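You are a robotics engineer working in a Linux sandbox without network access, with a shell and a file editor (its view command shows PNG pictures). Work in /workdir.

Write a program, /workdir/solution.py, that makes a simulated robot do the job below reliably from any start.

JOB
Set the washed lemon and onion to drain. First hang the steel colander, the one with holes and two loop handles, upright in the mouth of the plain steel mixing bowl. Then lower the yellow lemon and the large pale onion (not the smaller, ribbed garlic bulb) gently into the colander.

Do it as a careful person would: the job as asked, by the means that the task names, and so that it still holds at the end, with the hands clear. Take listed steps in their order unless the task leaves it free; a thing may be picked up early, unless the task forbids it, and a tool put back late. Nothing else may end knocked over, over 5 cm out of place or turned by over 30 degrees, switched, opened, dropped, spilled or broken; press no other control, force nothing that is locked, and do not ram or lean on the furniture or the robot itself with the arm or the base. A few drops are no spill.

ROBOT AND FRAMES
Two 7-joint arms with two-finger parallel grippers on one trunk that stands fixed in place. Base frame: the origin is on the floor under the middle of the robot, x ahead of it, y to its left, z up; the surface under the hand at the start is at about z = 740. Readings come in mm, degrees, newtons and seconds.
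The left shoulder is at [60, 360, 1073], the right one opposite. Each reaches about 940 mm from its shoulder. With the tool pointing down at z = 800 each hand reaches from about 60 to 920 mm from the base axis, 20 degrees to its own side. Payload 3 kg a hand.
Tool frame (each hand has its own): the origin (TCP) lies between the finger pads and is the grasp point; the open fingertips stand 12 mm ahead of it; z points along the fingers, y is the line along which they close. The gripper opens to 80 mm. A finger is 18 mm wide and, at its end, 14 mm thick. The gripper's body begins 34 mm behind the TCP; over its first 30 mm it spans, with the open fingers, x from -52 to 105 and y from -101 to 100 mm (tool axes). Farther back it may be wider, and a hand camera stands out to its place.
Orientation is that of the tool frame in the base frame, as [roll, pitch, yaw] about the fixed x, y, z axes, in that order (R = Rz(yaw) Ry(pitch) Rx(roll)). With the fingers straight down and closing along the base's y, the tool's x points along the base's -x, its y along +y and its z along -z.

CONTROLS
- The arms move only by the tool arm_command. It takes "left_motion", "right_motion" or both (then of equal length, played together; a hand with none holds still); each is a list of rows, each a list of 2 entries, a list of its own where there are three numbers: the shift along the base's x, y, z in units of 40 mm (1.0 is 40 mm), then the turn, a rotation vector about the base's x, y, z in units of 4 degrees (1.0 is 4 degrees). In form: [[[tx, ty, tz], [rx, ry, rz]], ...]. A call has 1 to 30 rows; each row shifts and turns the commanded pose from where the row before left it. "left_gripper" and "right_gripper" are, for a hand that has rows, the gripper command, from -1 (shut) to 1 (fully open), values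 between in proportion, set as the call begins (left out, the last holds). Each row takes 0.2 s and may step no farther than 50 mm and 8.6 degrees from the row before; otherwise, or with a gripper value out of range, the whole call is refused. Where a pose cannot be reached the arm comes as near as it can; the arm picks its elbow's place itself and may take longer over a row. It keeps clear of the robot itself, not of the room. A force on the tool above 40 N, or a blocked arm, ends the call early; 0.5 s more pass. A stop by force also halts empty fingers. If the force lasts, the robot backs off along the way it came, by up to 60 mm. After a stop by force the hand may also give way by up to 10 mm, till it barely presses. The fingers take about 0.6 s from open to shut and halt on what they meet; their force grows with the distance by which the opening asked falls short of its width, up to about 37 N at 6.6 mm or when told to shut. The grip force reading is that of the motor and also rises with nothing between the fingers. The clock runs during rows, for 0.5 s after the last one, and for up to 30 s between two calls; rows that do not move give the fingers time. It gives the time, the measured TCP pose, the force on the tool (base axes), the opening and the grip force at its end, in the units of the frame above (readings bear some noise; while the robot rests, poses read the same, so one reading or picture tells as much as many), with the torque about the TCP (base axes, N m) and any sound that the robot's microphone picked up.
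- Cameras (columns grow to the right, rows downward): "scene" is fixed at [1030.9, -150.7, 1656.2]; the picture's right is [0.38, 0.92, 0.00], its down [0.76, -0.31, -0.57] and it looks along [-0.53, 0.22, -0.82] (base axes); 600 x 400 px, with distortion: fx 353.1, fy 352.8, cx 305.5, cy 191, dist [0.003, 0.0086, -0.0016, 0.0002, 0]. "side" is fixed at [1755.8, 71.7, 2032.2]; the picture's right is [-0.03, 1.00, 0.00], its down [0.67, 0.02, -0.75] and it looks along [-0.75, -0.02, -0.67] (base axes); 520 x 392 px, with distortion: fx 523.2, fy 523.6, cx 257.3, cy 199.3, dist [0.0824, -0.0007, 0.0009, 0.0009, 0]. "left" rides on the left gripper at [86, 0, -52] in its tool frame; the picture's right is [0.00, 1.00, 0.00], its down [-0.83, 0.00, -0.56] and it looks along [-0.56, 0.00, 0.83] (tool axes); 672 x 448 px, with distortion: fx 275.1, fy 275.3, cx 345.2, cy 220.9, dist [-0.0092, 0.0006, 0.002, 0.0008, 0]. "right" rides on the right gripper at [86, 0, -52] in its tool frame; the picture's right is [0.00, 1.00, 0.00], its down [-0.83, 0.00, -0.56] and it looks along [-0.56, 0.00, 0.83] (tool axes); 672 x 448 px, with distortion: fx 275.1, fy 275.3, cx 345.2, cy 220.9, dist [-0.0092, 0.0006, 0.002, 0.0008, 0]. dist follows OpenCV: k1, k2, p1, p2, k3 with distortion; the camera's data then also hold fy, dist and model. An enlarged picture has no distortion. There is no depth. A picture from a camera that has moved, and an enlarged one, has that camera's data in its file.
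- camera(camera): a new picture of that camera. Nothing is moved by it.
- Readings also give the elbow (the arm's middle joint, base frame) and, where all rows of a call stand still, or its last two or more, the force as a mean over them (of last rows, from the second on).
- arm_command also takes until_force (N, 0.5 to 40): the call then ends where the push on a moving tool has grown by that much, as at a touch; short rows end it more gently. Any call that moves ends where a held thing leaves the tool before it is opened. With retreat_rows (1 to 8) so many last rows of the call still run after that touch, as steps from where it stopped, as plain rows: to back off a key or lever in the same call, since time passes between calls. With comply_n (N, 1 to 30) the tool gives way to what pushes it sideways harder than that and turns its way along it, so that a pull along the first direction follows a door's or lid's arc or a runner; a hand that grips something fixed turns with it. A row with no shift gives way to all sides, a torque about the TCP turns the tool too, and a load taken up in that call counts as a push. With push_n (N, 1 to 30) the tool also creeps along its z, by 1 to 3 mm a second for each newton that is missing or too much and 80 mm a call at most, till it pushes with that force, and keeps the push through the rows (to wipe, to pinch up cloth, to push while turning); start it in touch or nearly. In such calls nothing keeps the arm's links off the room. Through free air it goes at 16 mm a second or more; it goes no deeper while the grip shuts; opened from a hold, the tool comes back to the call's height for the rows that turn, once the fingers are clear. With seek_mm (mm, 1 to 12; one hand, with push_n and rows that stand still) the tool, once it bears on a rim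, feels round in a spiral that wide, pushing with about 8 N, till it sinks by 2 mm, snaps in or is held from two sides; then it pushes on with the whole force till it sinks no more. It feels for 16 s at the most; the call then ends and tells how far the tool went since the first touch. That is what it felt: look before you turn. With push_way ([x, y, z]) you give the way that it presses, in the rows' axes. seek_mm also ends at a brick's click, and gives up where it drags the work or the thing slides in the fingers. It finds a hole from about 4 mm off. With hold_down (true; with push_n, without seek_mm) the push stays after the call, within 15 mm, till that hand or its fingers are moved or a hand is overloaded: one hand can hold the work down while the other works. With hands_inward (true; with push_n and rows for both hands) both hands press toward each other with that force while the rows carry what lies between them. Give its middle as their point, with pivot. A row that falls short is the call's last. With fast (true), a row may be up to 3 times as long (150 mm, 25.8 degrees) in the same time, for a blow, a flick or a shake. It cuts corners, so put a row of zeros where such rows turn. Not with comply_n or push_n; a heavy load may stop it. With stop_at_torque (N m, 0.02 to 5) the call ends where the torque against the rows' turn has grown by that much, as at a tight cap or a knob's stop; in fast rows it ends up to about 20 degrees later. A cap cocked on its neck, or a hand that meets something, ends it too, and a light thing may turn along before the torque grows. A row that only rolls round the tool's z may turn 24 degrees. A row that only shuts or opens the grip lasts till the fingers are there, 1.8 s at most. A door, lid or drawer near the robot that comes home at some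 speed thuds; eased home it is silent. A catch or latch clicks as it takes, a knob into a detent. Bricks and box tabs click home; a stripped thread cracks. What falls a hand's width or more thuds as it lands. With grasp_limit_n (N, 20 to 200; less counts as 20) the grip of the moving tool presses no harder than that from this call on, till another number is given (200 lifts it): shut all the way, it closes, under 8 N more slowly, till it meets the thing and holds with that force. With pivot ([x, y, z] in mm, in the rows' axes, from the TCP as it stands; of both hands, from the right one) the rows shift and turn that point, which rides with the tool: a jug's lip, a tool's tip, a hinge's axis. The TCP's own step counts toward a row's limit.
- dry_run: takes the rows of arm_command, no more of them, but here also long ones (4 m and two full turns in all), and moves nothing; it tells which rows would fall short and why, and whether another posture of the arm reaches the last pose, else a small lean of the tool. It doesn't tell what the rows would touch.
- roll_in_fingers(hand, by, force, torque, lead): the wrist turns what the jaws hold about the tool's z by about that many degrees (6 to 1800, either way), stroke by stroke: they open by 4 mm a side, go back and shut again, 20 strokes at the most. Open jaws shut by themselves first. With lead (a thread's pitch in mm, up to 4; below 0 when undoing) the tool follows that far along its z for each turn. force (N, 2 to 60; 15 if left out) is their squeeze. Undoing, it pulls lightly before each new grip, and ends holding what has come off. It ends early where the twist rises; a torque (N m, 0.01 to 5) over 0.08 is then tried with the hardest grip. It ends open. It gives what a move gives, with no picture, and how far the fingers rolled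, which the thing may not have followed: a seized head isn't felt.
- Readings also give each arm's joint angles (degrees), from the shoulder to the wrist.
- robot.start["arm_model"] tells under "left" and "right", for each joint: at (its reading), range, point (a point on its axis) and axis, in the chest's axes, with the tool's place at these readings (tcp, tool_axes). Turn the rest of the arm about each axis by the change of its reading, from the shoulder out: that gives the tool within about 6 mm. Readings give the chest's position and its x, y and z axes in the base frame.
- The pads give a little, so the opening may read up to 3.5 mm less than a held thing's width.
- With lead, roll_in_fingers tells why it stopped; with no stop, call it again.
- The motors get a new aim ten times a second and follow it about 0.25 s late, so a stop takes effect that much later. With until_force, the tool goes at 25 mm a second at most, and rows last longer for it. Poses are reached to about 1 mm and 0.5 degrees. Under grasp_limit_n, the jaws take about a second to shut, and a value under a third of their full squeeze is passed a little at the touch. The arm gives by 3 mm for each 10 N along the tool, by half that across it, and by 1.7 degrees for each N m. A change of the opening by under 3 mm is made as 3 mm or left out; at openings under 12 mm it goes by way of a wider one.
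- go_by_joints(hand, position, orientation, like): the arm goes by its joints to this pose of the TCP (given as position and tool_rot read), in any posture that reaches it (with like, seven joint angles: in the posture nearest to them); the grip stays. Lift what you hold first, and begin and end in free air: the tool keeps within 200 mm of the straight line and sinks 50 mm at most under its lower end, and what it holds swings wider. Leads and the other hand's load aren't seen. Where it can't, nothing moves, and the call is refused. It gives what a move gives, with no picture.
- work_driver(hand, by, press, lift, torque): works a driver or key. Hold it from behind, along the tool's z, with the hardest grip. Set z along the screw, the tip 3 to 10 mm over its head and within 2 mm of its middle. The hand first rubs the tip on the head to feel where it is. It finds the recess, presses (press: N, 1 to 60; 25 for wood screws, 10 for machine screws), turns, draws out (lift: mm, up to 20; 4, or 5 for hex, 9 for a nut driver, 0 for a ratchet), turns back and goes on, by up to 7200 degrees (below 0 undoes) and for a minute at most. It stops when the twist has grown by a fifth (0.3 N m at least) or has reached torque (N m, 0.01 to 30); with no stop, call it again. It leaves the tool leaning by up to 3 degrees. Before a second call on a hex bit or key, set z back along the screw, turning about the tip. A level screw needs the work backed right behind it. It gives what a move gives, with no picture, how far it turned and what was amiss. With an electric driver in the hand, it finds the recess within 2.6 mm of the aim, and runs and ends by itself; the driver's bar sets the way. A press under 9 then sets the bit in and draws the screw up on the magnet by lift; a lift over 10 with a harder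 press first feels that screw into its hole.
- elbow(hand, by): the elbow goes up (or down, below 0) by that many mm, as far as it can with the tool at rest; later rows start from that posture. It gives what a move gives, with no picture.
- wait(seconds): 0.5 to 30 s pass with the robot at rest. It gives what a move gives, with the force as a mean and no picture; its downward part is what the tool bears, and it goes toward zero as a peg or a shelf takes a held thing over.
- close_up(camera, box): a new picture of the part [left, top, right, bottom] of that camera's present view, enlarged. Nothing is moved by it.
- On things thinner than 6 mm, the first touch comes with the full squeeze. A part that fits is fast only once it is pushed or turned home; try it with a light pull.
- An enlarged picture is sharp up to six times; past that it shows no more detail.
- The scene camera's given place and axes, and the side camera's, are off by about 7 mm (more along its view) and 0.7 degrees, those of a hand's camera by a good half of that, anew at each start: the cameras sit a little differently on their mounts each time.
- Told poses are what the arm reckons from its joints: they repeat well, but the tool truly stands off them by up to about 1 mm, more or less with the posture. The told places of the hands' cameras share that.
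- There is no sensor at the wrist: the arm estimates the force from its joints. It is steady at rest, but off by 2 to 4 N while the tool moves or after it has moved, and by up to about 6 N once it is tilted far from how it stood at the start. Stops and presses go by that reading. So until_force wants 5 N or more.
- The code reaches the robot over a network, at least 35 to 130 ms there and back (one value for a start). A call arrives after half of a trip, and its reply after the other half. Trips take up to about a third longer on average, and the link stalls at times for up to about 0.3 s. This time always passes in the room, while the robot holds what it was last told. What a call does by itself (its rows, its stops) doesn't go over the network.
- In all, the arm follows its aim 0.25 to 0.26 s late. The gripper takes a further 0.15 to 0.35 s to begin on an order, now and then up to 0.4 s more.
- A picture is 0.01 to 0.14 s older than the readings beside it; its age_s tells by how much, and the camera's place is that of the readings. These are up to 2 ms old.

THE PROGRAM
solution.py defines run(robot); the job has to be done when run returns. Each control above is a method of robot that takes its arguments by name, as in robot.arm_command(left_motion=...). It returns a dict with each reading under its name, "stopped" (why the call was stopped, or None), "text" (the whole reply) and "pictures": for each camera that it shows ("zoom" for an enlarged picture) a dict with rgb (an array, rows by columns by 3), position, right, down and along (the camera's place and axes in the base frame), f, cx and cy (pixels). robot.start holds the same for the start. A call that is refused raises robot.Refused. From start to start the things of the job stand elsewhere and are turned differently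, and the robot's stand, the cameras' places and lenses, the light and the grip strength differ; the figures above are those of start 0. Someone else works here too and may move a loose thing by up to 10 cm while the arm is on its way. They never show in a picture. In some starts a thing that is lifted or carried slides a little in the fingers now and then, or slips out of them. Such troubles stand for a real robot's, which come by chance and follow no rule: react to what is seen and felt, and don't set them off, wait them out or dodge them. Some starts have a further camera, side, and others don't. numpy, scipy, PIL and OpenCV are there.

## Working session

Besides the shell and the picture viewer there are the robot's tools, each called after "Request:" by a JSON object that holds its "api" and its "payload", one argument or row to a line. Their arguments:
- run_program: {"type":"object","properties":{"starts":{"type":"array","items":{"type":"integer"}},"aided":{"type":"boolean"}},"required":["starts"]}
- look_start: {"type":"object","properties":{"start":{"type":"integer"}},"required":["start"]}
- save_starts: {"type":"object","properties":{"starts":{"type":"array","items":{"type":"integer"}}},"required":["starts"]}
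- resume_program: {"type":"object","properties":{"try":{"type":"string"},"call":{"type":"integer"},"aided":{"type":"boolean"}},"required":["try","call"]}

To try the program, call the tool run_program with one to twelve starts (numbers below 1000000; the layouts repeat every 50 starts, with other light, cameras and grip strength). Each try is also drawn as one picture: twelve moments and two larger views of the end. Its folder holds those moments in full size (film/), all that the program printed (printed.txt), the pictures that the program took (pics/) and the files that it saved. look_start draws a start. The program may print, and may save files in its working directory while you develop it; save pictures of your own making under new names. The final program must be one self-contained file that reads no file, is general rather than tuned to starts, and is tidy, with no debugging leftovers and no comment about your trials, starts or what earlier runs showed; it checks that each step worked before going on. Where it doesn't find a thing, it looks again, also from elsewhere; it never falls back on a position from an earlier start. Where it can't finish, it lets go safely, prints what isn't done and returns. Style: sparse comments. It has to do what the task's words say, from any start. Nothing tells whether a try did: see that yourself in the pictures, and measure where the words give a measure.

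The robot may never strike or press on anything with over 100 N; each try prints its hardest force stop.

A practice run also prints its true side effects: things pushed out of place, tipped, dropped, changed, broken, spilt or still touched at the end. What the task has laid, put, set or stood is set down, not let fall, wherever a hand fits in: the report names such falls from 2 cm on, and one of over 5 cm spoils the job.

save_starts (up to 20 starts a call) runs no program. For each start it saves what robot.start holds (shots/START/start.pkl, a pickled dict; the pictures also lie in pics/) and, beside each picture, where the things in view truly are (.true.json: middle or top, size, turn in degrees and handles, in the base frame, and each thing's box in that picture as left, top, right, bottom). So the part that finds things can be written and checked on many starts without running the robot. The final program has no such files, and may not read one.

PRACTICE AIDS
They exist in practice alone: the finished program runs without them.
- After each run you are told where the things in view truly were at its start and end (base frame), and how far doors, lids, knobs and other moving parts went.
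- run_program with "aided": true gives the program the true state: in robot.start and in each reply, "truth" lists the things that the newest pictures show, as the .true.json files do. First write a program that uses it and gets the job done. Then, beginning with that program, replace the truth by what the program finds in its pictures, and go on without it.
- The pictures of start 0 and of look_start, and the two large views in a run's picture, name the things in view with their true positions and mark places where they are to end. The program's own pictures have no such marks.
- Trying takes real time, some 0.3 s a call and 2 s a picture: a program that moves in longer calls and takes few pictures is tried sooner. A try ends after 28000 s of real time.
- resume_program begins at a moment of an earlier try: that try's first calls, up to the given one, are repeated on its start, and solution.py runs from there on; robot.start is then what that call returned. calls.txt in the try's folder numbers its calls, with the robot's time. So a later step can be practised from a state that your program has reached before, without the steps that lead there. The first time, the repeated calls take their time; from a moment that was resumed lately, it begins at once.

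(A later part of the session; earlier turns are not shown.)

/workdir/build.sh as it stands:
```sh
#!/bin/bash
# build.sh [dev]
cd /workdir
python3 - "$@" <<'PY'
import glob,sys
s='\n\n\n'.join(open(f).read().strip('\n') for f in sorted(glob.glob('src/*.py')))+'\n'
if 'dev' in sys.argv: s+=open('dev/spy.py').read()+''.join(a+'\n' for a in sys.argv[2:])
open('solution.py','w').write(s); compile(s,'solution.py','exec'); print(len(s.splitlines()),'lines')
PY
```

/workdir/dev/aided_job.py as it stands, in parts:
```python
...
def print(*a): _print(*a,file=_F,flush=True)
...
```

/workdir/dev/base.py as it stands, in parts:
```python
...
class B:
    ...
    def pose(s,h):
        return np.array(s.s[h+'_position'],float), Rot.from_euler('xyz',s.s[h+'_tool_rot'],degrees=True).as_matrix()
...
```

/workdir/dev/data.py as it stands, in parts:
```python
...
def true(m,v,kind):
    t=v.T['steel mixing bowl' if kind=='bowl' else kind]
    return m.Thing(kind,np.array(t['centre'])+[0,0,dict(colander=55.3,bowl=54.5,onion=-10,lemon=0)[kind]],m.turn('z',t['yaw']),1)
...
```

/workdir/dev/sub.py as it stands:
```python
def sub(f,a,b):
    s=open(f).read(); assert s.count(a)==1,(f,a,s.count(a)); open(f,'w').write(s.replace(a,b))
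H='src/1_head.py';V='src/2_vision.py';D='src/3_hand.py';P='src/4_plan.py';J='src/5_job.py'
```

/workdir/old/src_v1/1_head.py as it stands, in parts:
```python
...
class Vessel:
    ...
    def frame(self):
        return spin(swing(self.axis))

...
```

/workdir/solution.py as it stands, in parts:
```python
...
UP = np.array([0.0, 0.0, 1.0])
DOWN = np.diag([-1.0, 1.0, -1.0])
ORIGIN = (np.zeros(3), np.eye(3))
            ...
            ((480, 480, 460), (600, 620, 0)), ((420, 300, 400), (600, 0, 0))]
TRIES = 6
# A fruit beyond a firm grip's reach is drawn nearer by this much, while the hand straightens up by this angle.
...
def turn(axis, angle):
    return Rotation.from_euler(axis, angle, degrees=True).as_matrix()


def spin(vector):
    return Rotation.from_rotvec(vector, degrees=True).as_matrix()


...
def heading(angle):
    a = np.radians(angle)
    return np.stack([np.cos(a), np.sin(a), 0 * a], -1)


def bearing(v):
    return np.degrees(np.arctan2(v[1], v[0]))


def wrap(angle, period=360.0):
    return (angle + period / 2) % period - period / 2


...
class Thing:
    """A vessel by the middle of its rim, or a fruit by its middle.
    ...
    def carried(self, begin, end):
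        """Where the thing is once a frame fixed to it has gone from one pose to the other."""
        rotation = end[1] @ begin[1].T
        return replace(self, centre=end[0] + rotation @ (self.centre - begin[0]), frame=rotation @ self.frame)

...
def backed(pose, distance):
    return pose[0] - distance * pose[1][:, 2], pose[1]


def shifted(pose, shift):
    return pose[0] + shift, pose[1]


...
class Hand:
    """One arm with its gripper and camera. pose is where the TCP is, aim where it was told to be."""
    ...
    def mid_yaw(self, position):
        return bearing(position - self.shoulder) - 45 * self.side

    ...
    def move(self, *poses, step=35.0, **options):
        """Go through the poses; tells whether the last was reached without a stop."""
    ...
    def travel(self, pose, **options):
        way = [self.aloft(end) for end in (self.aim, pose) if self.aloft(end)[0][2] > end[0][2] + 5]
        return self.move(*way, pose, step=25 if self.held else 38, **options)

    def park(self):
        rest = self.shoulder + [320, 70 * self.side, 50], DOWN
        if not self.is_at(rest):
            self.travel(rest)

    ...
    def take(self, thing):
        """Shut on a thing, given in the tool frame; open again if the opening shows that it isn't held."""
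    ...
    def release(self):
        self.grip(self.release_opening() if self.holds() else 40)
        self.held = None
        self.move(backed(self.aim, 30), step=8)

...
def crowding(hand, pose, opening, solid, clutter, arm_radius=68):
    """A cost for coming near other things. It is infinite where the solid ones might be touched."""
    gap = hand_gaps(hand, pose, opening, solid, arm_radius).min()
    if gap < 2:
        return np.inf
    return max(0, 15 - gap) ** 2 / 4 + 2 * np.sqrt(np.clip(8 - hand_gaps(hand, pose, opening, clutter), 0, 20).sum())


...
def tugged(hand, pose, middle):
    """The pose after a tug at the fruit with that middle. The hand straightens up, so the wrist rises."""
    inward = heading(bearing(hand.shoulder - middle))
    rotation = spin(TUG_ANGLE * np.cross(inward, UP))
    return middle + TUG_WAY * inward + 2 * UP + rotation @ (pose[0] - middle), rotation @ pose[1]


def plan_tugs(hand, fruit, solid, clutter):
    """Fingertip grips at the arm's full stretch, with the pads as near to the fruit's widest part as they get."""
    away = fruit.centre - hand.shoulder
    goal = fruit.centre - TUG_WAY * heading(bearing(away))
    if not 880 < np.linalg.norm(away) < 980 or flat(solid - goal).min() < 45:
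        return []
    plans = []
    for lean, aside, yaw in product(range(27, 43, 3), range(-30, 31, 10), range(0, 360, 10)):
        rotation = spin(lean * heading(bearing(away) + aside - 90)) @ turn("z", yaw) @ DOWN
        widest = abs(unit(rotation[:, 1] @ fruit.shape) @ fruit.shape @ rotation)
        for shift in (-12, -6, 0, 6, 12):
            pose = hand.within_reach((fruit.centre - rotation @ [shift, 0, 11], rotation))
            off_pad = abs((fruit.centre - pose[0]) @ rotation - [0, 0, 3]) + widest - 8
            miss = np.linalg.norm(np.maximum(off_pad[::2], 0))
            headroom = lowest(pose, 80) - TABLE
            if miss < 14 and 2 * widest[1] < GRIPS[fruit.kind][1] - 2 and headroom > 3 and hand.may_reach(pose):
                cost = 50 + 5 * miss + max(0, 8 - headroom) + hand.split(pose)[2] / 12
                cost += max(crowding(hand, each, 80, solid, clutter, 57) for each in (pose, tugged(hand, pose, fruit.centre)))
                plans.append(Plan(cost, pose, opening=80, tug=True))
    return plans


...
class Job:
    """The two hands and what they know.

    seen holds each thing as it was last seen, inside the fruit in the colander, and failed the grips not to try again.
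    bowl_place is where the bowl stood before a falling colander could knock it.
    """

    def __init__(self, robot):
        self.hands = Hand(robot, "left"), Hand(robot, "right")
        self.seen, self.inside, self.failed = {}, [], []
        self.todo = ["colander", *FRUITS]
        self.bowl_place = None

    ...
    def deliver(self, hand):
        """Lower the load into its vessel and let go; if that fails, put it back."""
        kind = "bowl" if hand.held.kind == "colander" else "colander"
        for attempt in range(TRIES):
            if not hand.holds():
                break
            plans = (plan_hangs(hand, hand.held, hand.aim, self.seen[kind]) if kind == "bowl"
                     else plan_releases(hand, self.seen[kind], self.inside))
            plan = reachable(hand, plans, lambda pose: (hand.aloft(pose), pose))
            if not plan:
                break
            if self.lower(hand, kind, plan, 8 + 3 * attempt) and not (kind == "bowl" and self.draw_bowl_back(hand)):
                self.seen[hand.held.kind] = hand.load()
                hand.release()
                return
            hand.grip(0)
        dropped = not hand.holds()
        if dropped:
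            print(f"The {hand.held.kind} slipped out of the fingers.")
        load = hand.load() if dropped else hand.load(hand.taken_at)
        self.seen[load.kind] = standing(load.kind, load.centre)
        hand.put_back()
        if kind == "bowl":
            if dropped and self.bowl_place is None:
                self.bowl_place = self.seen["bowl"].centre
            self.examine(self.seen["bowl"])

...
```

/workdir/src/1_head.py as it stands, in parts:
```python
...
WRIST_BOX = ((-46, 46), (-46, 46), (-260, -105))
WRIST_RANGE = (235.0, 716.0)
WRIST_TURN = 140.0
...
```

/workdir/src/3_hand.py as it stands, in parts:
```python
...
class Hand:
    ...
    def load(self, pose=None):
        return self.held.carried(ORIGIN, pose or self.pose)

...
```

```bash
cd /workdir && cut -c1-200 runs/034_start39/dev.txt | grep -v "holes\|    fit" | sed -n 1,120p
```

```text
  10.9 survey bowl [ 590.4 -163.   851.4] s0.98 tilt0.0 yaw-0 | err [0.4 7.  1.9] yaw-0 T0
  10.9 survey colander [510.8 173.2 855.6] s0.96 tilt0.0 yaw0 | err [-3.2 -2.8  4.3] yaw-81 T0
  10.9 survey lemon [ 931.  -145.4  768.2] s1.00 tilt0.0 yaw82 | err [2.  5.6 0.2] yaw8 T0
  10.9 survey onion [ 770.7 -246.3  769. ] s1.00 tilt0.0 yaw-0 | err [0.7 7.7 0. ] yaw-40 T0
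  10.9 examine bowl [ 590.4 -163.   851.4] pic 4
  23.9   calib True [-0.1  0.  -0.2] [-0.4 -6.1  2.4]
  23.9   -> bowl [ 589.5 -170.2  849.7] s1.00 tilt0.0 yaw-0 | err [-0.5 -0.2  0.2] yaw-0 T0 0.5s
  23.9 examine colander [510.8 173.2 855.6] pic 7
  41.5   calib True [ 0.6 -0.  -0.1] [-0.2  1.9  6.3]
  41.5   -> colander [513.2 175.9 851.6] s1.00 tilt0.0 yaw82 | err [-0.8 -0.1  0.3] yaw1 T0 0.5s
  41.5 check ['colander', 'lemon', 'onion'] col[514.0, 176.0, 796.0]t0 bow[590.0, -170.0, 795.0]t0 lem[929.0, -151.0, 768.0]t0 oni[770.0, -254.0, 779.0]t0
  41.5 plans 31 0.4s left c-827 [610.3 162.2 840. ] yaw-98 lean[ 1.7 11.9]
  41.5 plans 23 0.4s right c-827 [599.8 129.9 840.1] yaw62 lean[ 5.6 10.6]
  41.5 approach left colander [610.3 162.2 840. ] yaw-98 lean[ 1.7 11.9] pic 10
  52.5   -> [  0.  -98.2   9.1]
  54.8 take True 2.7 call 36 force 32.1 [-0.8, -0.4, -1.1] [12.1, 30.9, 7.4, 109.4, -1.9, 51.7, -77.6]
  62.4 review left [653.5 -95.4 995.1] 2.7 pic 13 load colander [ 590.4 -170.9 1001.8] s1.00 tilt2.8 yaw140 | err [-2.6 -0.9  0.5] yaw0 T3
  62.4 in_place True 0.2s
  62.4   -> True
  67.2 review left [654.1 -95.3 897. ] 2.7 pic 14 load colander [ 591.  -170.8  904.2] s1.00 tilt2.5 yaw140 | err [-3.  -0.8  0.9] yaw0 T3
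  71.7   -> True
  76.3 release left [653.8 -95.1 867.5] 2.7 [ 590.8 -170.7  874.7] call 46
  76.3   truth col[594.0, -170.0, 818.0]t3 bow[590.0, -170.0, 795.0]t0 lem[929.0, -151.0, 768.0]t0 oni[770.0, -254.0, 779.0]t0
  80.2 examine colander [ 590.8 -170.7  874.7] pic 17
  93.6   -> colander [ 587.2 -173.8  862.7] s1.00 tilt4.1 yaw140 | err [-2.8 -2.8 -0.6] yaw0 T4 1.0s
  93.6 check ['lemon', 'onion'] col[590.0, -171.0, 808.0]t4 bow[590.0, -170.0, 795.0]t0 lem[929.0, -151.0, 768.0]t0 oni[770.0, -254.0, 779.0]t0
  93.6 examine lemon [ 931.  -145.4  768.2] pic 19
 102.0   -> lemon [ 927.5 -154.5  768. ] s1.00 tilt0.1 yaw77 | err [-1.5 -3.5 -0. ] yaw3 T0 0.4s
 102.0 plans 49 1.5s right c122 [ 918.1 -153.   786.4] yaw80 lean[ 13.1 -30.3]
 102.0   TUG plan
 102.0 approach right lemon [ 918.1 -153.   786.4] yaw80 lean[ 13.1 -30.3] pic 21
 116.3   -> [ 6.  -0.  24.1]
 119.5 take True 43.5 call 71 force 17.2 [-2.2, 0.5, 0.7] [16.0, 81.1, -6.2, 38.9, 19.8, 28.3, -77.5]
 121.9   STOP 72 right [897.1, -158.7, 800.8] 0.0 stopped in row 6 (right hand): the held thing left the tool; the commanded pose is now the measured one
 121.9   move failed right [ 897.1 -158.7  800.8] goal [ 874.8 -162.7  793.9] 7.5
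 121.9 release right [ 897.1 -158.7  800.8] 0.0 [ 905.7 -159.9  777.5] call 72
 121.9   truth col[590.0, -171.0, 808.0]t4 bow[590.0, -170.0, 795.0]t0 lem[921.0, -150.0, 768.0]t24 oni[770.0, -254.0, 779.0]t0
 125.9 examine lemon [ 905.7 -159.9  768.2] pic 25
 133.7   -> lemon [ 919.  -152.9  768.2] s1.00 tilt0.0 yaw66 | err [-1.  -2.9  0.2] yaw-5 T25 0.3s
 133.7 plans 127 2.0s right c90 [ 912.5 -155.7  780.4] yaw70 lean[ 12.  -27.5]
 133.7   TUG plan
 133.7 approach right lemon [ 912.5 -155.7  780.4] yaw70 lean[ 12.  -27.5] pic 27
 147.9   -> [-0.  -0.  16.1]
 150.7 take True 51.2 call 89 force 18.1 [-0.8, 2.4, 0.3] [17.0, 81.8, -9.5, 38.0, 23.0, 31.8, -68.5]
 154.6   STOP 90 right [872.9, -164.2, 802.4] 0.0 stopped in row 11 (right hand): the held thing left the tool; the commanded pose is now the measured one
 154.6   move failed right [ 872.9 -164.2  802.4] goal [ 867.9 -167.1  785.5] 2.3
 154.6 release right [ 872.9 -164.2  802.4] 0.0 [ 877.1 -161.7  787.1] call 90
 154.6   truth col[590.0, -171.0, 808.0]t4 bow[590.0, -170.0, 795.0]t0 lem[886.0, -147.0, 769.0]t78 oni[770.0, -254.0, 779.0]t0
 159.5 examine lemon [ 877.1 -161.7  768.2] pic 31
 166.9   -> lemon [ 912.4 -151.1  768.2] s0.98 tilt0.0 yaw77 | err [-0.6 -3.1  0.2] yaw-6 T25 0.3s
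 166.9 plans 192 2.3s right c80 [ 907.  -152.4  779.1] yaw70 lean[  6.4 -26.2]
 166.9   TUG plan
 166.9 approach right lemon [ 907.  -152.4  779.1] yaw70 lean[  6.4 -26.2] pic 33
 181.8   -> [-0.  -0.  14.4]
 184.7 take True 53.5 call 107 force 18.1 [-1.7, 0.4, -1.3] [18.5, 82.4, -11.9, 36.7, 15.7, 35.2, -61.0]
 187.7 release right [ 863.4 -163.9  782. ] 53.5 [ 866.3 -163.2  767.9] call 108
 187.7   truth col[590.0, -171.0, 808.0]t4 bow[590.0, -170.0, 795.0]t0 lem[866.0, -160.0, 771.0]t11 oni[770.0, -254.0, 779.0]t0
 187.7   TUGGED 53.5 [-0.3, 0.5, -3.5] [19.8, 72.8, -12.1, 48.2, 14.4, 48.3, -61.3]
 191.6 examine lemon [ 866.3 -163.2  768.2] pic 37
 199.1   -> lemon [ 859.7 -164.6  768.2] s0.98 tilt0.0 yaw74 | err [-0.3 -2.6  0.2] yaw-5 T25 0.3s
 199.1 plans 33 0.5s right c13 [ 859.4 -165.1  770.2] yaw79 lean[ 13.3 -10.6]
 199.1 approach right lemon [ 859.4 -165.1  770.2] yaw79 lean[ 13.3 -10.6] pic 39
 212.6   -> [ 0.  -0.   2.1]
 215.3 take True 53.1 call 126 force 18.2 [-0.7, 1.4, -1.3] [16.7, 72.3, -8.7, 50.9, 25.8, 45.9, -80.0]
 218.3 plans 10 0.2s right c811 [ 577.7 -202.7  808.2] yaw136 lean[-16.6   3.4]
 223.6 review right [ 577.6 -204.4  940.3] 52.7 pic 42 load lemon [ 577.5 -205.   938.3] s0.98 tilt32.9 yaw137 | err [ 2.5 -1.   0.3] yaw-3 T13
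 223.6 in_place True 0.1s
 223.6   -> True
 228.6 review right [ 577.4 -203.7  839.1] 52.7 pic 43 load lemon [ 577.3 -204.3  837.1] s0.98 tilt33.0 yaw137 | err [ 2.3 -1.3  0.1] yaw-3 T13
 233.1   -> True
 237.7 release right [ 577.6 -203.9  806.7] 52.7 [ 577.5 -204.5  804.7] call 136
 237.7   truth col[590.0, -171.0, 808.0]t4 bow[590.0, -170.0, 795.0]t0 lem[575.0, -204.0, 804.0]t13 oni[770.0, -254.0, 779.0]t0
 241.3 examine colander [ 587.2 -173.8  862.7] pic 46
 255.1   -> colander [ 587.5 -173.6  862.7] s1.00 tilt4.0 yaw140 | err [-2.5 -2.6 -0.6] yaw0 T4 0.9s
 255.1 check ['onion'] col[590.0, -171.0, 808.0]t4 bow[590.0, -170.0, 795.0]t0 lem[581.0, -205.0, 797.0]t1 oni[770.0, -254.0, 779.0]t0
 255.1   inside lemon [ 581.6 -207.3  803.5] s0.99 tilt0.0 yaw147 | err [ 0.6 -2.3  6.5] yaw3 T1
 255.1 examine onion [ 770.7 -246.3  769. ] pic 48
 263.2   -> onion [ 768.5 -254.   769. ] s1.00 tilt0.0 yaw-0 | err [-1.5 -0.   0. ] yaw-40 T0 0.2s
 263.2 plans 145 0.9s right c28 [ 769.9 -256.4  772.6] yaw-60 lean[32.9 19. ]
 263.2 approach right onion [ 769.4 -256.6  772.6] yaw-70 lean[35.7 13. ] pic 50
 274.6   -> [0.  0.  4.5]
 276.8 take True 71.4 call 160 force 25.3 [-1.5, 1.2, -2.1] [14.4, 66.7, -24.9, 62.8, 59.9, 80.3, 45.0]
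 279.8 plans 10 0.4s right c822 [ 588.9 -141.9  823.5] yaw36 lean[13.8  1.4]
 286.3 review right [ 587.8 -143.4  941.4] 71.4 pic 53 load onion [ 587.7 -142.3  937. ] s1.00 tilt45.9 yaw111 | err [4.7 4.7 5. ] yaw-30 T46
 286.3 in_place True 0.1s
 286.3   -> True
 290.7 review right [ 587.4 -143.4  854.7] 71.4 pic 54 load onion [ 587.3 -142.3  850.3] s1.00 tilt46.3 yaw111 | err [4.3 3.7 6.3] yaw-26 T49
 295.1   -> True
 299.7 release right [ 587.9 -143.7  820.6] 71.4 [ 587.8 -142.6  816.2] call 170
 299.7   truth col[590.0, -171.0, 808.0]t4 bow[590.0, -170.0, 795.0]t0 lem[581.0, -205.0, 797.0]t1 oni[583.0, -146.0, 820.0]t49
 303.6 examine colander [ 587.5 -173.6  862.7] pic 57
 314.9   -> colander [ 587.  -173.8  863.2] s1.00 tilt3.9 yaw140 | err [-3.  -2.8 -0.1] yaw0 T4 0.9s
 314.9 check [] col[590.0, -171.0, 808.0]t4 bow[590.0, -170.0, 795.0]t0 lem[581.0, -205.0, 797.0]t1 oni[586.0, -138.0, 814.0]t36
 314.9   inside lemon [ 583.1 -207.3  801.8] s1.00 tilt0.0 yaw-38 | err [ 2.1 -2.3  4.8] yaw-2 T1
 314.9   inside onion [ 591.  -132.4  805.5] s0.96 tilt0.0 yaw-0 | err [5.  5.6 1.5] yaw42 T36
 318.8 END 181 calls 59 pics col[590.0, -171.0, 808.0]t4 bow[590.0, -170.0, 795.0]t0 lem[581.0, -205.0, 797.0]t1 oni[586.0, -138.0, 814.0]t36
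```

```bash
cd /workdir && cp -r src old/src_c && python3 - <<'E'
import sys; sys.path.insert(0,'dev')
from sub import *
sub(H,"WRIST_RANGE = (235.0, 716.0)","WRIST_RANGE = (235.0, 719.0)")
E
./build.sh && python3 dev/t_far2.py 2>&1 | head -16; python3 dev/t_far.py | head -32; grep -n "def lib" -A12 dev/data.py
```

```text
1162 lines
('lemon', (929, -151), -106, (590, -170), -100, ('onion', (770, -254))) 75 1.0s
    c99 TUG yaw70 off12 lean33 mid[-6.   0.  19.5] w[ 3.8 29.1  0.8] miss9.4 over-0.5 arm[70.1 86.5] head10
    c103 TUG yaw80 off22 lean39 mid[ 6.  0. 20.] w[ 0.8 28.8  0.7] miss9.7 over-0.5 arm[ 68.6 101.5] head13
    c104 TUG yaw70 off12 lean30 mid[-6.   0.  21.2] w[ 3.6 29.   0.2] miss10.5 over-0.5 arm[74.1 78.5] head11
('lemon', (929, -151), -106, (590, -170), -100, None) 91 1.1s
    c99 TUG yaw70 off12 lean33 mid[-6.   0.  19.5] w[ 3.8 29.1  0.8] miss9.4 over-0.5 arm[70.1 86.5] head10
    c103 TUG yaw80 off22 lean39 mid[ 6.  0. 20.] w[ 0.8 28.8  0.7] miss9.7 over-0.5 arm[ 68.6 101.5] head13
    c104 TUG yaw70 off12 lean30 mid[-6.   0.  21.2] w[ 3.6 29.   0.2] miss10.5 over-0.5 arm[74.1 78.5] head11
('lemon', (880, -163), -106, (590, -170), -100, ('onion', (770, -254))) 95 2.0s
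    c18 std yaw78 off20 lean21 mid[0.  0.  2.4] w[ 0.7 28.9  0.9] miss0.0 over-15.1 arm[81.9 88.1] head3
    c19 std yaw78 off19 lean31 mid[0.  0.  3.1] w[ 0.6 29.   0.8] miss0.0 over-8.8 arm[ 90.5 117.1] head10
    c20 std yaw69 off10 lean17 mid[-0.  -0.   2.1] w[ 2.7 29.1  0.3] miss0.0 over-2.9 arm[ 98.  104.1] head9
('onion', (927, -154), 0, (539, -259), 71, None) 1260 3.3s
    c54 TUG yaw30 off28 lean36 mid[-6.  0. 11.] w[ 0.2 36.8  0.3] miss0.3 over-3.5 arm[ 70.3 109.6] head9
    c54 TUG yaw20 off38 lean33 mid[-6.  0. 11.] w[ 0.2 36.8  0.2] miss0.2 over-3.2 arm[74.9 98.4] head15
    c54 TUG yaw40 off18 lean36 mid[-6. -0. 11.] w[ 0.4 36.8  0.5] miss0.5 over-3.2 arm[ 70.6 109.7] head9
lemon
25 -20 depth 39 wrist [ 750.  -169.2  957.7] nest [103.   85.2] bowl [117.3  99.6] [174.  203.5]
25 -10 depth 39 wrist [ 748.9 -182.   954.9] nest [100.4  89. ] bowl [114.6 103.3] [166.5 200. ]
25 0 depth 39 wrist [ 750.4 -194.   954. ] nest [100.7  96.4] bowl [114.8 110.9] [161.3 198.7]
25 10 depth 39 wrist [ 754.5 -205.3  954.9] nest [104.1 106.9] bowl [118.  121.4] [158.6 199.3]
25 20 depth 39 wrist [ 761.3 -216.1  957.7] nest [110.3 119.5] bowl [124.1 134. ] [158.6 201.8]
25 30 depth 39 wrist [ 770.7 -226.6  961.8] nest [118.7 133.1] bowl [132.6 147.7] [161.  205.5]
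30 -20 depth 29 wrist [ 740.2 -171.1  933.7] nest [77.7 54.2] bowl [91.5 68.2] [152.9 183.9]
30 -10 depth 23 wrist [ 741.8 -184.3  924.7] nest [70.7 55.5] bowl [84.3 69.4] [139.3 176.2]
30 0 depth 21 wrist [ 744.1 -195.5  921.7] nest [69.7 64.7] bowl [83.1 78.4] [131.6 174.2]
30 10 depth 23 wrist [ 747.2 -206.5  924.7] nest [74.9 79.9] bowl [88.1 93.8] [130.2 176.9]
30 20 depth 29 wrist [ 751.7 -218.9  933.7] nest [86.3 99.9] bowl [ 99.4 113.9] [135.2 184. ]
30 30 depth 39 wrist [ 758.4 -233.8  947.9] nest [103.6 123.1] bowl [116.8 137.4] [146.7 195. ]
35 -20 depth 16 wrist [ 735.3 -174.3  907.5] nest [52.3 21.2] bowl [65.8 34.7] [129.  160.8]
35 -10 depth 11 wrist [ 736.5 -187.   898.2] nest [45.6 25.1] bowl [58.3 38.5] [115.1 155.8]
35 0 depth 10 wrist [ 737.9 -197.   895.5] nest [44.7 38.8] bowl [57.3 52.1] [108.6 156.8]
35 10 depth 11 wrist [ 741.2 -206.5  898.2] nest [49.7 58.2] bowl [62.2 71.5] [106.7 159.9]
35 20 depth 16 wrist [ 745.9 -218.3  907.5] nest [61.5 81.1] bowl [74.  94.7] [110.8 166.4]
35 30 depth 26 wrist [ 752.4 -234.1  922.9] nest [ 80.2 106.5] bowl [ 92.8 120.3] [122.2 177.5]
40 -20 depth 8 wrist [ 730.8 -178.5  886.2] nest [32.1  4. ] bowl [44.8  4. ] [109.7 140.7]
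40 -10 depth 4 wrist [ 731.3 -190.4  876. ] nest [24.6  2.1] bowl [37. 10.] [ 95.3 138. ]
40 0 depth 3 wrist [ 732.2 -198.3  872.5] nest [23.2 16.2] bowl [35.2 29.2] [ 88.7 142.7]
40 10 depth 4 wrist [ 735.  -205.8  876. ] nest [28.5 42.2] bowl [40.4 55. ] [ 88.4 148.3]
40 20 depth 8 wrist [ 740.  -216.7  886.2] nest [41.1 68.5] bowl [52.9 81.7] [ 92.6 154.3]
40 30 depth 16 wrist [ 747.3 -232.8  901.5] nest [60.3 94.5] bowl [ 72.2 107.9] [101.8 163.5]
45 -20 depth 3 wrist [ 727.1 -183.7  868.3] nest [15.8  6.5] bowl [27.7  6.5] [ 93.5 122.2]
45 -10 depth 1 wrist [ 726.1 -194.9  857.1] nest [7.4 1.2] bowl [18.9  2.6] [ 79.5 122.7]
45 0 depth 0 wrist [ 726.2 -199.8  852.3] nest [4.2 0.8] bowl [15.4  8.8] [ 73.2 131.8]
45 10 depth 1 wrist [ 728.3 -204.1  857.1] nest [10.2 31.9] bowl [21.4 44.4] [ 74.2 141. ]
45 20 depth 3 wrist [ 734.3 -213.6  868.3] nest [23.6 61.3] bowl [34.9 74.1] [ 79.  145.5]
45 30 depth 10 wrist [ 742.2 -231.   884.5] nest [44.1 87.6] bowl [ 55.5 100.5] [ 86.8 153.2]
onion
15:def lib():
16-    m=types.ModuleType('lib'); sys.modules['lib']=m
17-    for f in sorted(glob.glob('src/*.py')):
18-        exec(compile(open(f).read(),f,'exec'),m.__dict__)
19-    return m
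20-def mkview(m,e,cam):
21-    n=e['cam']; pose=(np.array(e['read'][n+'_position'],float),m.turn('xyz',e['read'][n+'_tool_rot']))
22-    v=m.View(e['pic'],cam,pose,e['read'][n+'_opening']); v.tag=e['tag']; v.cam=n; v.T={t['name']:t for t in (e['truth'] or [])}; v.read=e['read']; v.seen=e.get('seen'); return v
23-CAL=pickle.load(open('dev/calib.pkl','rb'))
24-def views(m,L,tags=None,name=None):
25-    T={}
26-    for e in L:
27-        e['seen']={t['name'] for t in e['truth'] or []}; T.update({t['name']:t for t in e['truth'] or []}); e['truth']=list(T.values())
```

```bash
cd /workdir && python3 - <<'E'
import json,glob
for s in range(40):
    f=glob.glob(f'shots/{s}/**/*scene*.true.json',recursive=True)
    if not f: continue
    T=json.load(open(f[0])); T=T if isinstance(T,list) else T.get('things',T)
    try: print(s,' '.join(f"{t['name'][:6]}({t['centre'][0]:.0f},{t['centre'][1]:.0f},{t.get('yaw',0):.0f})" for t in T))
    except Exception as e: print(s,e,str(T)[:200]); break
E
```

```text
0 'centre' [{'name': 'colander', 'centre': [470.0, 200.0, 796.0], 'size': [270.0, 213.0, 113.0], 'yaw': 90.0, 'tilt': 0, 'foot_top_z': [740.0, 852.0], 'handles': [[470.0, 332.0, 849.0], [470.0, 68.0, 849.0]], 'b
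```

```bash
cd /workdir && python3 - <<'E'
import json,glob
for s in range(40):
    f=glob.glob(f'shots/{s}/**/*scene*.true.json',recursive=True)
    if not f: continue
    T=json.load(open(f[0]))
    print(s,' '.join(f"{t['name'][:6]}({t['centre'][0]:.0f},{t['centre'][1]:.0f},{t.get('yaw',0):.0f})" for t in T if 'centre' in t))
E
```

```text
0 
1 
2 
3 
4 
5 
6 
7 
8 
9 
10 
11 
12 
13 
14 
15 
16 
17 
18 
19 
20 
21 
22 
23 
24 
25 
26 
27 
28 
29 
```

```bash
cd /workdir && cat $(ls shots/0/pics/*scene*.true.json shots/0/*scene*.true.json 2>/dev/null | head -1) | head -c 900; echo; sed -n 1,14p dev/data.py
```

```text
{"time_s": 0.0, "things": [{"name": "colander", "centre": [470.0, 200.0, 796.0], "size": [270.0, 213.0, 113.0], "yaw": 90.0, "tilt": 0, "foot_top_z": [740.0, 852.0], "handles": [[470.0, 332.0, 849.0], [470.0, 68.0, 849.0]], "box": [300, 143, 390, 208]}, {"name": "mixing bowl", "top": [417.0, -159.0, 744.0], "size": [78.0, 78.0], "yaw": 7.0}, {"name": "lemon", "centre": [727.0, -210.0, 768.0], "size": [84.0, 58.0, 57.0], "yaw": 179.0, "tilt": 0, "foot_top_z": [740.0, 797.0], "box": [224, 299, 249, 335]}, {"name": "onion", "centre": [832.0, -179.0, 779.0], "size": [74.0, 74.0, 78.0], "yaw": -157.0, "tilt": 0, "foot_top_z": [740.0, 818.0], "box": [246, 338, 278, 373]}, {"name": "steel mixing bowl", "centre": [417.0, -159.0, 795.0], "size": [229.0, 225.0, 110.0], "yaw": 7.0, "tilt": 0, "foot_top_z": [740.0, 850.0], "box": [178, 164, 261, 236]}, {"name": "piece of mozzarella", "centre": [720.
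import pickle,glob,json,numpy as np,cv2,types,sys,time
np.set_printoptions(precision=1,suppress=True,linewidth=220)
def logs(pattern='runs/0*/log.pkl'):
    for f in sorted(glob.glob(pattern)):
        yield f.split('/')[1],pickle.load(open(f,'rb'))
def save(name,ims,nc,labels=None):
    h=max(i.shape[0] for i in ims); w=max(i.shape[1] for i in ims); out=[]
    for k,i in enumerate(ims):
        if i.ndim==2: i=np.dstack([i]*3)
        c=np.zeros((h,w,3),np.uint8); c[:i.shape[0],:i.shape[1]]=np.clip(i,0,255)
        if labels: cv2.putText(c,str(labels[k]),(4,14),0,0.45,(255,0,255),1)
        out.append(c)
    while len(out)%nc: out.append(np.zeros_like(out[0]))
    cv2.imwrite('view/'+name+'.png',np.vstack([np.hstack(out[i:i+nc]) for i in range(0,len(out),nc)])[...,::-1])
```

```bash
cd /workdir && python3 - <<'E'
import json,glob
for s in range(30):
    f=glob.glob(f'shots/{s}/**/*scene*.true.json',recursive=True)
    if not f: continue
    T=json.load(open(f[0]))['things']; L=[t for t in T if t['name']=='lemon']
    if not L: continue
    L=L[0]; import numpy as np
    near=sorted((round(np.hypot(t['centre'][0]-L['centre'][0],t['centre'][1]-L['centre'][1])),t['name'][:8]) for t in T if 'centre' in t and t is not L)
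    print(s,L['centre'][:2],L['yaw'],near[:3])
E
```

```text
0 [727.0, -210.0] 179.0 [(109, 'onion'), (314, 'steel mi'), (330, 'pizza pa')]
1 [830.0, -80.0] -3.0 [(104, 'onion'), (246, 'wooden s'), (314, 'steel mi')]
2 [771.0, -250.0] -171.0 [(82, 'wooden s'), (131, 'onion'), (187, 'mushroom')]
3 [658.0, -108.0] -92.0 [(146, 'onion'), (203, 'steel mi'), (233, 'wooden s')]
4 [860.0, -184.0] 62.0 [(149, 'onion'), (158, 'wooden s'), (260, 'mushroom')]
5 [733.0, -218.0] 62.0 [(156, 'onion'), (317, 'steel mi'), (338, 'pizza pa')]
6 [797.0, -143.0] -136.0 [(188, 'wooden s'), (208, 'steel mi'), (252, 'onion')]
7 [763.0, -116.0] -104.0 [(93, 'onion'), (237, 'pizza pa'), (237, 'plain pi')]
8 [930.0, -224.0] -180.0 [(183, 'onion'), (307, 'pizza pa'), (307, 'plain pi')]
9 [873.0, -84.0] -30.0 [(165, 'onion'), (267, 'pizza pa'), (267, 'plain pi')]
10 [658.0, -162.0] 72.0 [(182, 'steel mi'), (204, 'onion'), (341, 'colander')]
11 [759.0, -143.0] 94.0 [(157, 'onion'), (290, 'steel mi'), (355, 'tomato')]
12 [733.0, -105.0] 148.0 [(117, 'onion'), (221, 'wooden s'), (225, 'pizza pa')]
13 [556.0, 6.0] 103.0 [(233, 'steel mi'), (247, 'colander'), (286, 'pizza pa')]
14 [681.0, -145.0] -137.0 [(153, 'onion'), (190, 'wooden s'), (256, 'steel mi')]
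15 [755.0, -78.0] 166.0 [(176, 'onion'), (219, 'steel mi'), (250, 'wooden s')]
16 [813.0, -192.0] 102.0 [(153, 'wooden s'), (180, 'onion'), (254, 'mushroom')]
17 [736.0, -108.0] -85.0 [(126, 'onion'), (278, 'steel mi'), (321, 'tomato')]
18 [783.0, -120.0] 122.0 [(156, 'onion'), (210, 'wooden s'), (293, 'steel mi')]
19 [781.0, -93.0] -89.0 [(151, 'onion'), (232, 'pizza pa'), (232, 'plain pi')]
20 [732.0, -127.0] -82.0 [(149, 'onion'), (247, 'pizza pa'), (247, 'plain pi')]
21 [725.0, -54.0] 8.0 [(157, 'onion'), (231, 'wooden s'), (281, 'steel mi')]
22 [861.0, -89.0] 75.0 [(113, 'onion'), (393, 'steel mi'), (507, 'colander')]
23 [654.0, -66.0] -117.0 [(176, 'onion'), (251, 'pizza pa'), (251, 'plain pi')]
24 [682.0, -263.0] 79.0 [(135, 'onion'), (217, 'tomato'), (251, 'steel mi')]
25 [707.0, -131.0] -111.0 [(171, 'onion'), (256, 'steel mi'), (264, 'pizza pa')]
26 [873.0, -142.0] -68.0 [(146, 'onion'), (248, 'wooden s'), (353, 'mushroom')]
27 [676.0, -196.0] -141.0 [(204, 'steel mi'), (215, 'onion'), (289, 'pizza pa')]
28 [716.0, -160.0] 128.0 [(238, 'onion'), (255, 'steel mi'), (316, 'tomato')]
29 [807.0, -247.0] 65.0 [(157, 'onion'), (287, 'tomato'), (324, 'pizza pa')]
```

```bash
cd /workdir && python3 - <<'E'
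import json,glob
for s in (6,8,19,25,28):
    f=glob.glob(f'shots/{s}/**/*scene*.true.json',recursive=True)
    T=json.load(open(f[0]))['things']
    print(s,' '.join(f"{t['name'][:8]}({t['centre'][0]:.0f},{t['centre'][1]:.0f})" for t in T if 'centre' in t))
E
```

```text
6 colander(509,163) lemon(797,-143) onion(632,-333) tomato(732,-424) steel mi(590,-120) tomato(738,-520) mushroom(837,-434) wooden s(840,-326) cherry t(850,-470) plain pi(840,120) wooden b(840,-475) pizza pa(840,120) mushroom(838,-550) piece of(820,359) piece of(773,409)
8 colander(570,150) lemon(930,-224) onion(759,-289) steel mi(528,-342) piece of(773,359) tomato(732,-474) piece of(820,309) basil le(804,341) plain pi(840,70) pizza pa(840,70) piece of(834,377) piece of(794,425) margheri(840,375) basil le(864,355) pizza pa(840,375)
19 colander(420,200) lemon(781,-93) onion(707,-225) steel mi(370,-195) piece of(623,409) piece of(670,359) basil le(654,391) plain pi(690,120) pizza pa(690,120) piece of(684,427) piece of(644,475) margheri(690,425) basil le(714,405) pizza pa(690,425) tomato(582,-424)
25 colander(478,34) lemon(707,-131) onion(862,-203) steel mi(484,-257) tomato(682,-424) plain pi(790,120) pizza pa(790,120)
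28 colander(451,161) lemon(716,-160) onion(585,-359) steel mi(463,-129) tomato(682,-474) piece of(723,359) piece of(770,309) basil le(754,341)
```

```bash
cd /workdir && cat > dev/exp_tug.py <<'E'


np.set_printoptions(precision=1,suppress=True,linewidth=200)
def run(robot):
    h=Hand(robot,'right'); Hand(robot,'left').park()
    def tr(k='lemon'):
        r=robot.camera(camera='scene'); t=[t for t in r['truth'] if t['name']==k][0]
        return Thing(k,np.array(t['centre']),turn('z',t['yaw'])),t['tilt']
    def rot(f,lean,aside=0):
        out=bearing(f.centre-h.shoulder)
        yaw=h.mid_yaw(f.centre)+wrap(bearing(f.frame[:,0])-h.mid_yaw(f.centre),180)
        return spin(lean*heading(out+aside-90))@turn('z',yaw)@DOWN
    HOME=np.array([820.,-70,768.3])
    def home():
        f,_=tr(); R=rot(f,15); p=(f.centre-2*R[:,2],R)
        h.travel(backed(p,70),opening=80); h.move(p,step=10); h.take(f.carried(p,ORIGIN))
        dy=wrap(100-bearing(f.frame[:,0]),180); Z=turn('z',dy)
        g=(HOME+Z@(p[0]-f.centre),Z@R)
        h.move(shifted(p,15*UP),shifted(g,15*UP),g,step=12); h.release()
    for depth,angle,lift in((16,15,2),(16,0,2),(19,15,2),(19,0,2),(19,15,7),(19,0,-1),(22,15,2),(22,0,2),(22,0,-1)):
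        home(); f,t0=tr(); R=rot(f,30); p=(f.centre-depth*R[:,2],R)
        h.move(backed(p,50),opening=80); h.move(p,step=10); ok=h.take(f.carried(p,ORIGIN)); w=h.opening
        if not ok: print(depth,'no hold',w); h.move(backed(p,40)); continue
        f1,t1=tr()
        inward=heading(bearing(h.shoulder-f.centre)); r=spin(angle*np.cross(inward,UP))
        g=(f.centre+50*inward+lift*UP+r@(p[0]-f.centre),r@R)
        ok=h.move(g,step=5); w2=h.opening; f2,t2=tr(); z=h.pose[0]-g[0]
        h.release(); robot.wait(seconds=2); f3,t3=tr()
        print(depth,angle,lift,ok,'open',w,w2,'tilt',t0,t1,t2,t3,'moved',f1.centre-f.centre,f2.centre-f.centre,f3.centre-f.centre,'off',z)
E
./build.sh && cat dev/exp_tug.py >> solution.py
```

```text
1162 lines
```

Request:
{"api": "run_program", "payload": {
  "starts": [19],
  "aided": true
}}

```text
start 19: the program ran to its end; ended at 314 s after 169 calls; force stops 0; side effects: none; picture: runs/036_start19/film.png
truly, at the start (base frame, mm): colander middle [420.0, 200.0, 796.0], turned 90.0 degrees; mixing bowl top [370.0, -195.0, 744.0], turned 158.0 degrees; lemon middle [781.0, -93.0, 768.0], turned -89.0 degrees; onion middle [707.0, -225.0, 779.0], turned 92.0 degrees; steel mixing bowl middle [370.0, -195.0, 795.0], turned 158.0 degrees; piece of mozzarella middle [623.0, 409.0, 754.0], turned 114.0 degrees; piece of mozzarella middle [670.0, 359.0, 754.0], turned 71.0 degrees; basil leaf middle [654.0, 391.0, 752.0], turned 140.0 degrees; plain pizza base middle [690.0, 120.0, 750.0], turned 80.0 degrees; pizza pan middle [690.0, 120.0, 747.0], turned 0.0 degrees; piece of mozzarella middle [684.0, 427.0, 754.0], turned 160.0 degrees; piece of mozzarella middle [644.0, 475.0, 754.0], turned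 167.0 degrees; margherita pizza middle [690.0, 425.0, 750.0], turned 40.0 degrees; basil leaf middle [714.0, 405.0, 752.0], turned 50.0 degrees; pizza pan middle [690.0, 425.0, 747.0], turned 0.0 degrees; tomato middle [582.0, -424.0, 788.0]
truly, at the end (base frame, mm): colander middle [420.0, 200.0, 796.0], turned 90.0 degrees; mixing bowl top [370.0, -195.0, 744.0], turned 158.0 degrees; lemon middle [774.0, -87.0, 768.0], turned -78.0 degrees; onion middle [707.0, -225.0, 779.0], turned 92.0 degrees; egg middle [927.0, -62.0, 766.0], turned -102.0 degrees; saucer middle [925.0, -45.0, 750.0], turned 0.0 degrees; egg middle [926.0, -14.0, 766.0], turned -102.0 degrees; plain pizza base middle [690.0, 120.0, 750.0], turned 80.0 degrees; wooden spoon middle [690.0, -326.0, 747.0], turned 0.0 degrees; pizza pan middle [690.0, 120.0, 747.0], turned 0.0 degrees; whisk middle [875.0, -280.0, 767.0], turned 90.0 degrees; tongs middle [945.0, -294.0, 755.0], turned 90.0 degrees; dial middle [900.0, 155.0, 788.0], turned to 0.0 degrees (shut 0.0, open 355.0); kitchen timer middle [900.0, 155.0, 757.0], turned -90.0 degrees; olive oil bottle middle [990.0, 100.0, 884.0], turned -80.0 degrees; mushroom middle [687.0, -434.0, 782.0], turned 37.0 degrees
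truly, parts that move: dial turns from 0 (shut) to 355 (open) degrees: 0 at the start, 0 to 0 on the way, 0 at the end
16 15 2 True open 52.4 51.9 tilt 0 1 14 27 moved [ 0. -1.  0.] [-47. -19.   2.] [-40. -22.   1.] off [-0.5 -0.6 -1.2]
16 0 2 True open 50.4 50.4 tilt 27 27 27 27 moved [ 0.  0. -1.] [-47. -18.   2.] [-47. -18.   0.] off [-1.9 -0.3 -1.7]
19 15 2 False open 46.6 18.3 tilt 27 25 12 25 moved [ 4.  2. -1.] [-11.  -2.  -1.] [-18.  -5.  -1.] off [26.7 10.5 12.4]
19 0 2 False open 47.3 15.6 tilt 25 30 65 54 moved [2. 0. 1.] [-16.  -5.   0.] [-12.   2.   0.] off [20.3  7.8 10.7]
19 15 7 True open 51.5 51.5 tilt 54 54 39 25 moved [-2. -1.  0.] [-47. -18.  10.] [-38. -23.   0.] off [0.7 0.2 0. ]
19 0 -1 False open 47.1 17.6 tilt 25 29 54 54 moved [3. 0. 0.] [-10.  -4.   1.] [-12.   2.   0.] off [26.4  8.1 14.9]
22 15 2 False open 49.7 40.3 tilt 54 54 63 54 moved [-1.  0.  0.] [-44. -15.   0.] [-40. -11.   0.] off [ 1.  -0.2  5. ]
22 0 2 True open 49.5 49.3 tilt 54 54 55 54 moved [-1. -1.  0.] [-48. -19.   2.] [-47. -18.   0.] off [-0.7 -1.3 -0.4]
22 0 -1 True open 49.5 48.6 tilt 54 54 57 54 moved [-1.  0.  0.] [-47. -17.   0.] [-46. -16.   0.] off [-0.1 -1.7  1. ]
```

```bash
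cd /workdir && python3 - <<'E'
import sys; sys.path.insert(0,'dev')
from sub import *
sub(H,"TRIES = 6","TRIES = 8")
sub(J,"8 + 3 * attempt","8 + 2 * attempt")
sub(J,"""    seen holds each thing as it was last seen, inside the fruit in the colander, and failed the grips not to try again.
""","""    seen holds each thing as it was last seen, inside the fruit in the colander, and failed the grips that didn't take.
""")
sub(P,"""                cost += max(crowding(hand, each, 80, solid, clutter, 57) for each in (pose, tugged(hand, pose, fruit.centre)))
""","""                ends = pose, tugged(hand, pose, fruit.centre)
                cost += max(crowding(hand, end, 80, solid, clutter, arm_radius=57) for end in ends)
""")
E
./build.sh && awk 'length>120{print FILENAME": "FNR}' solution.py; python3 -m pyflakes solution.py 2>&1 | head; ./build.sh dev
```

```text
1163 lines
python3.13: No module named pyflakes
1266 lines
```

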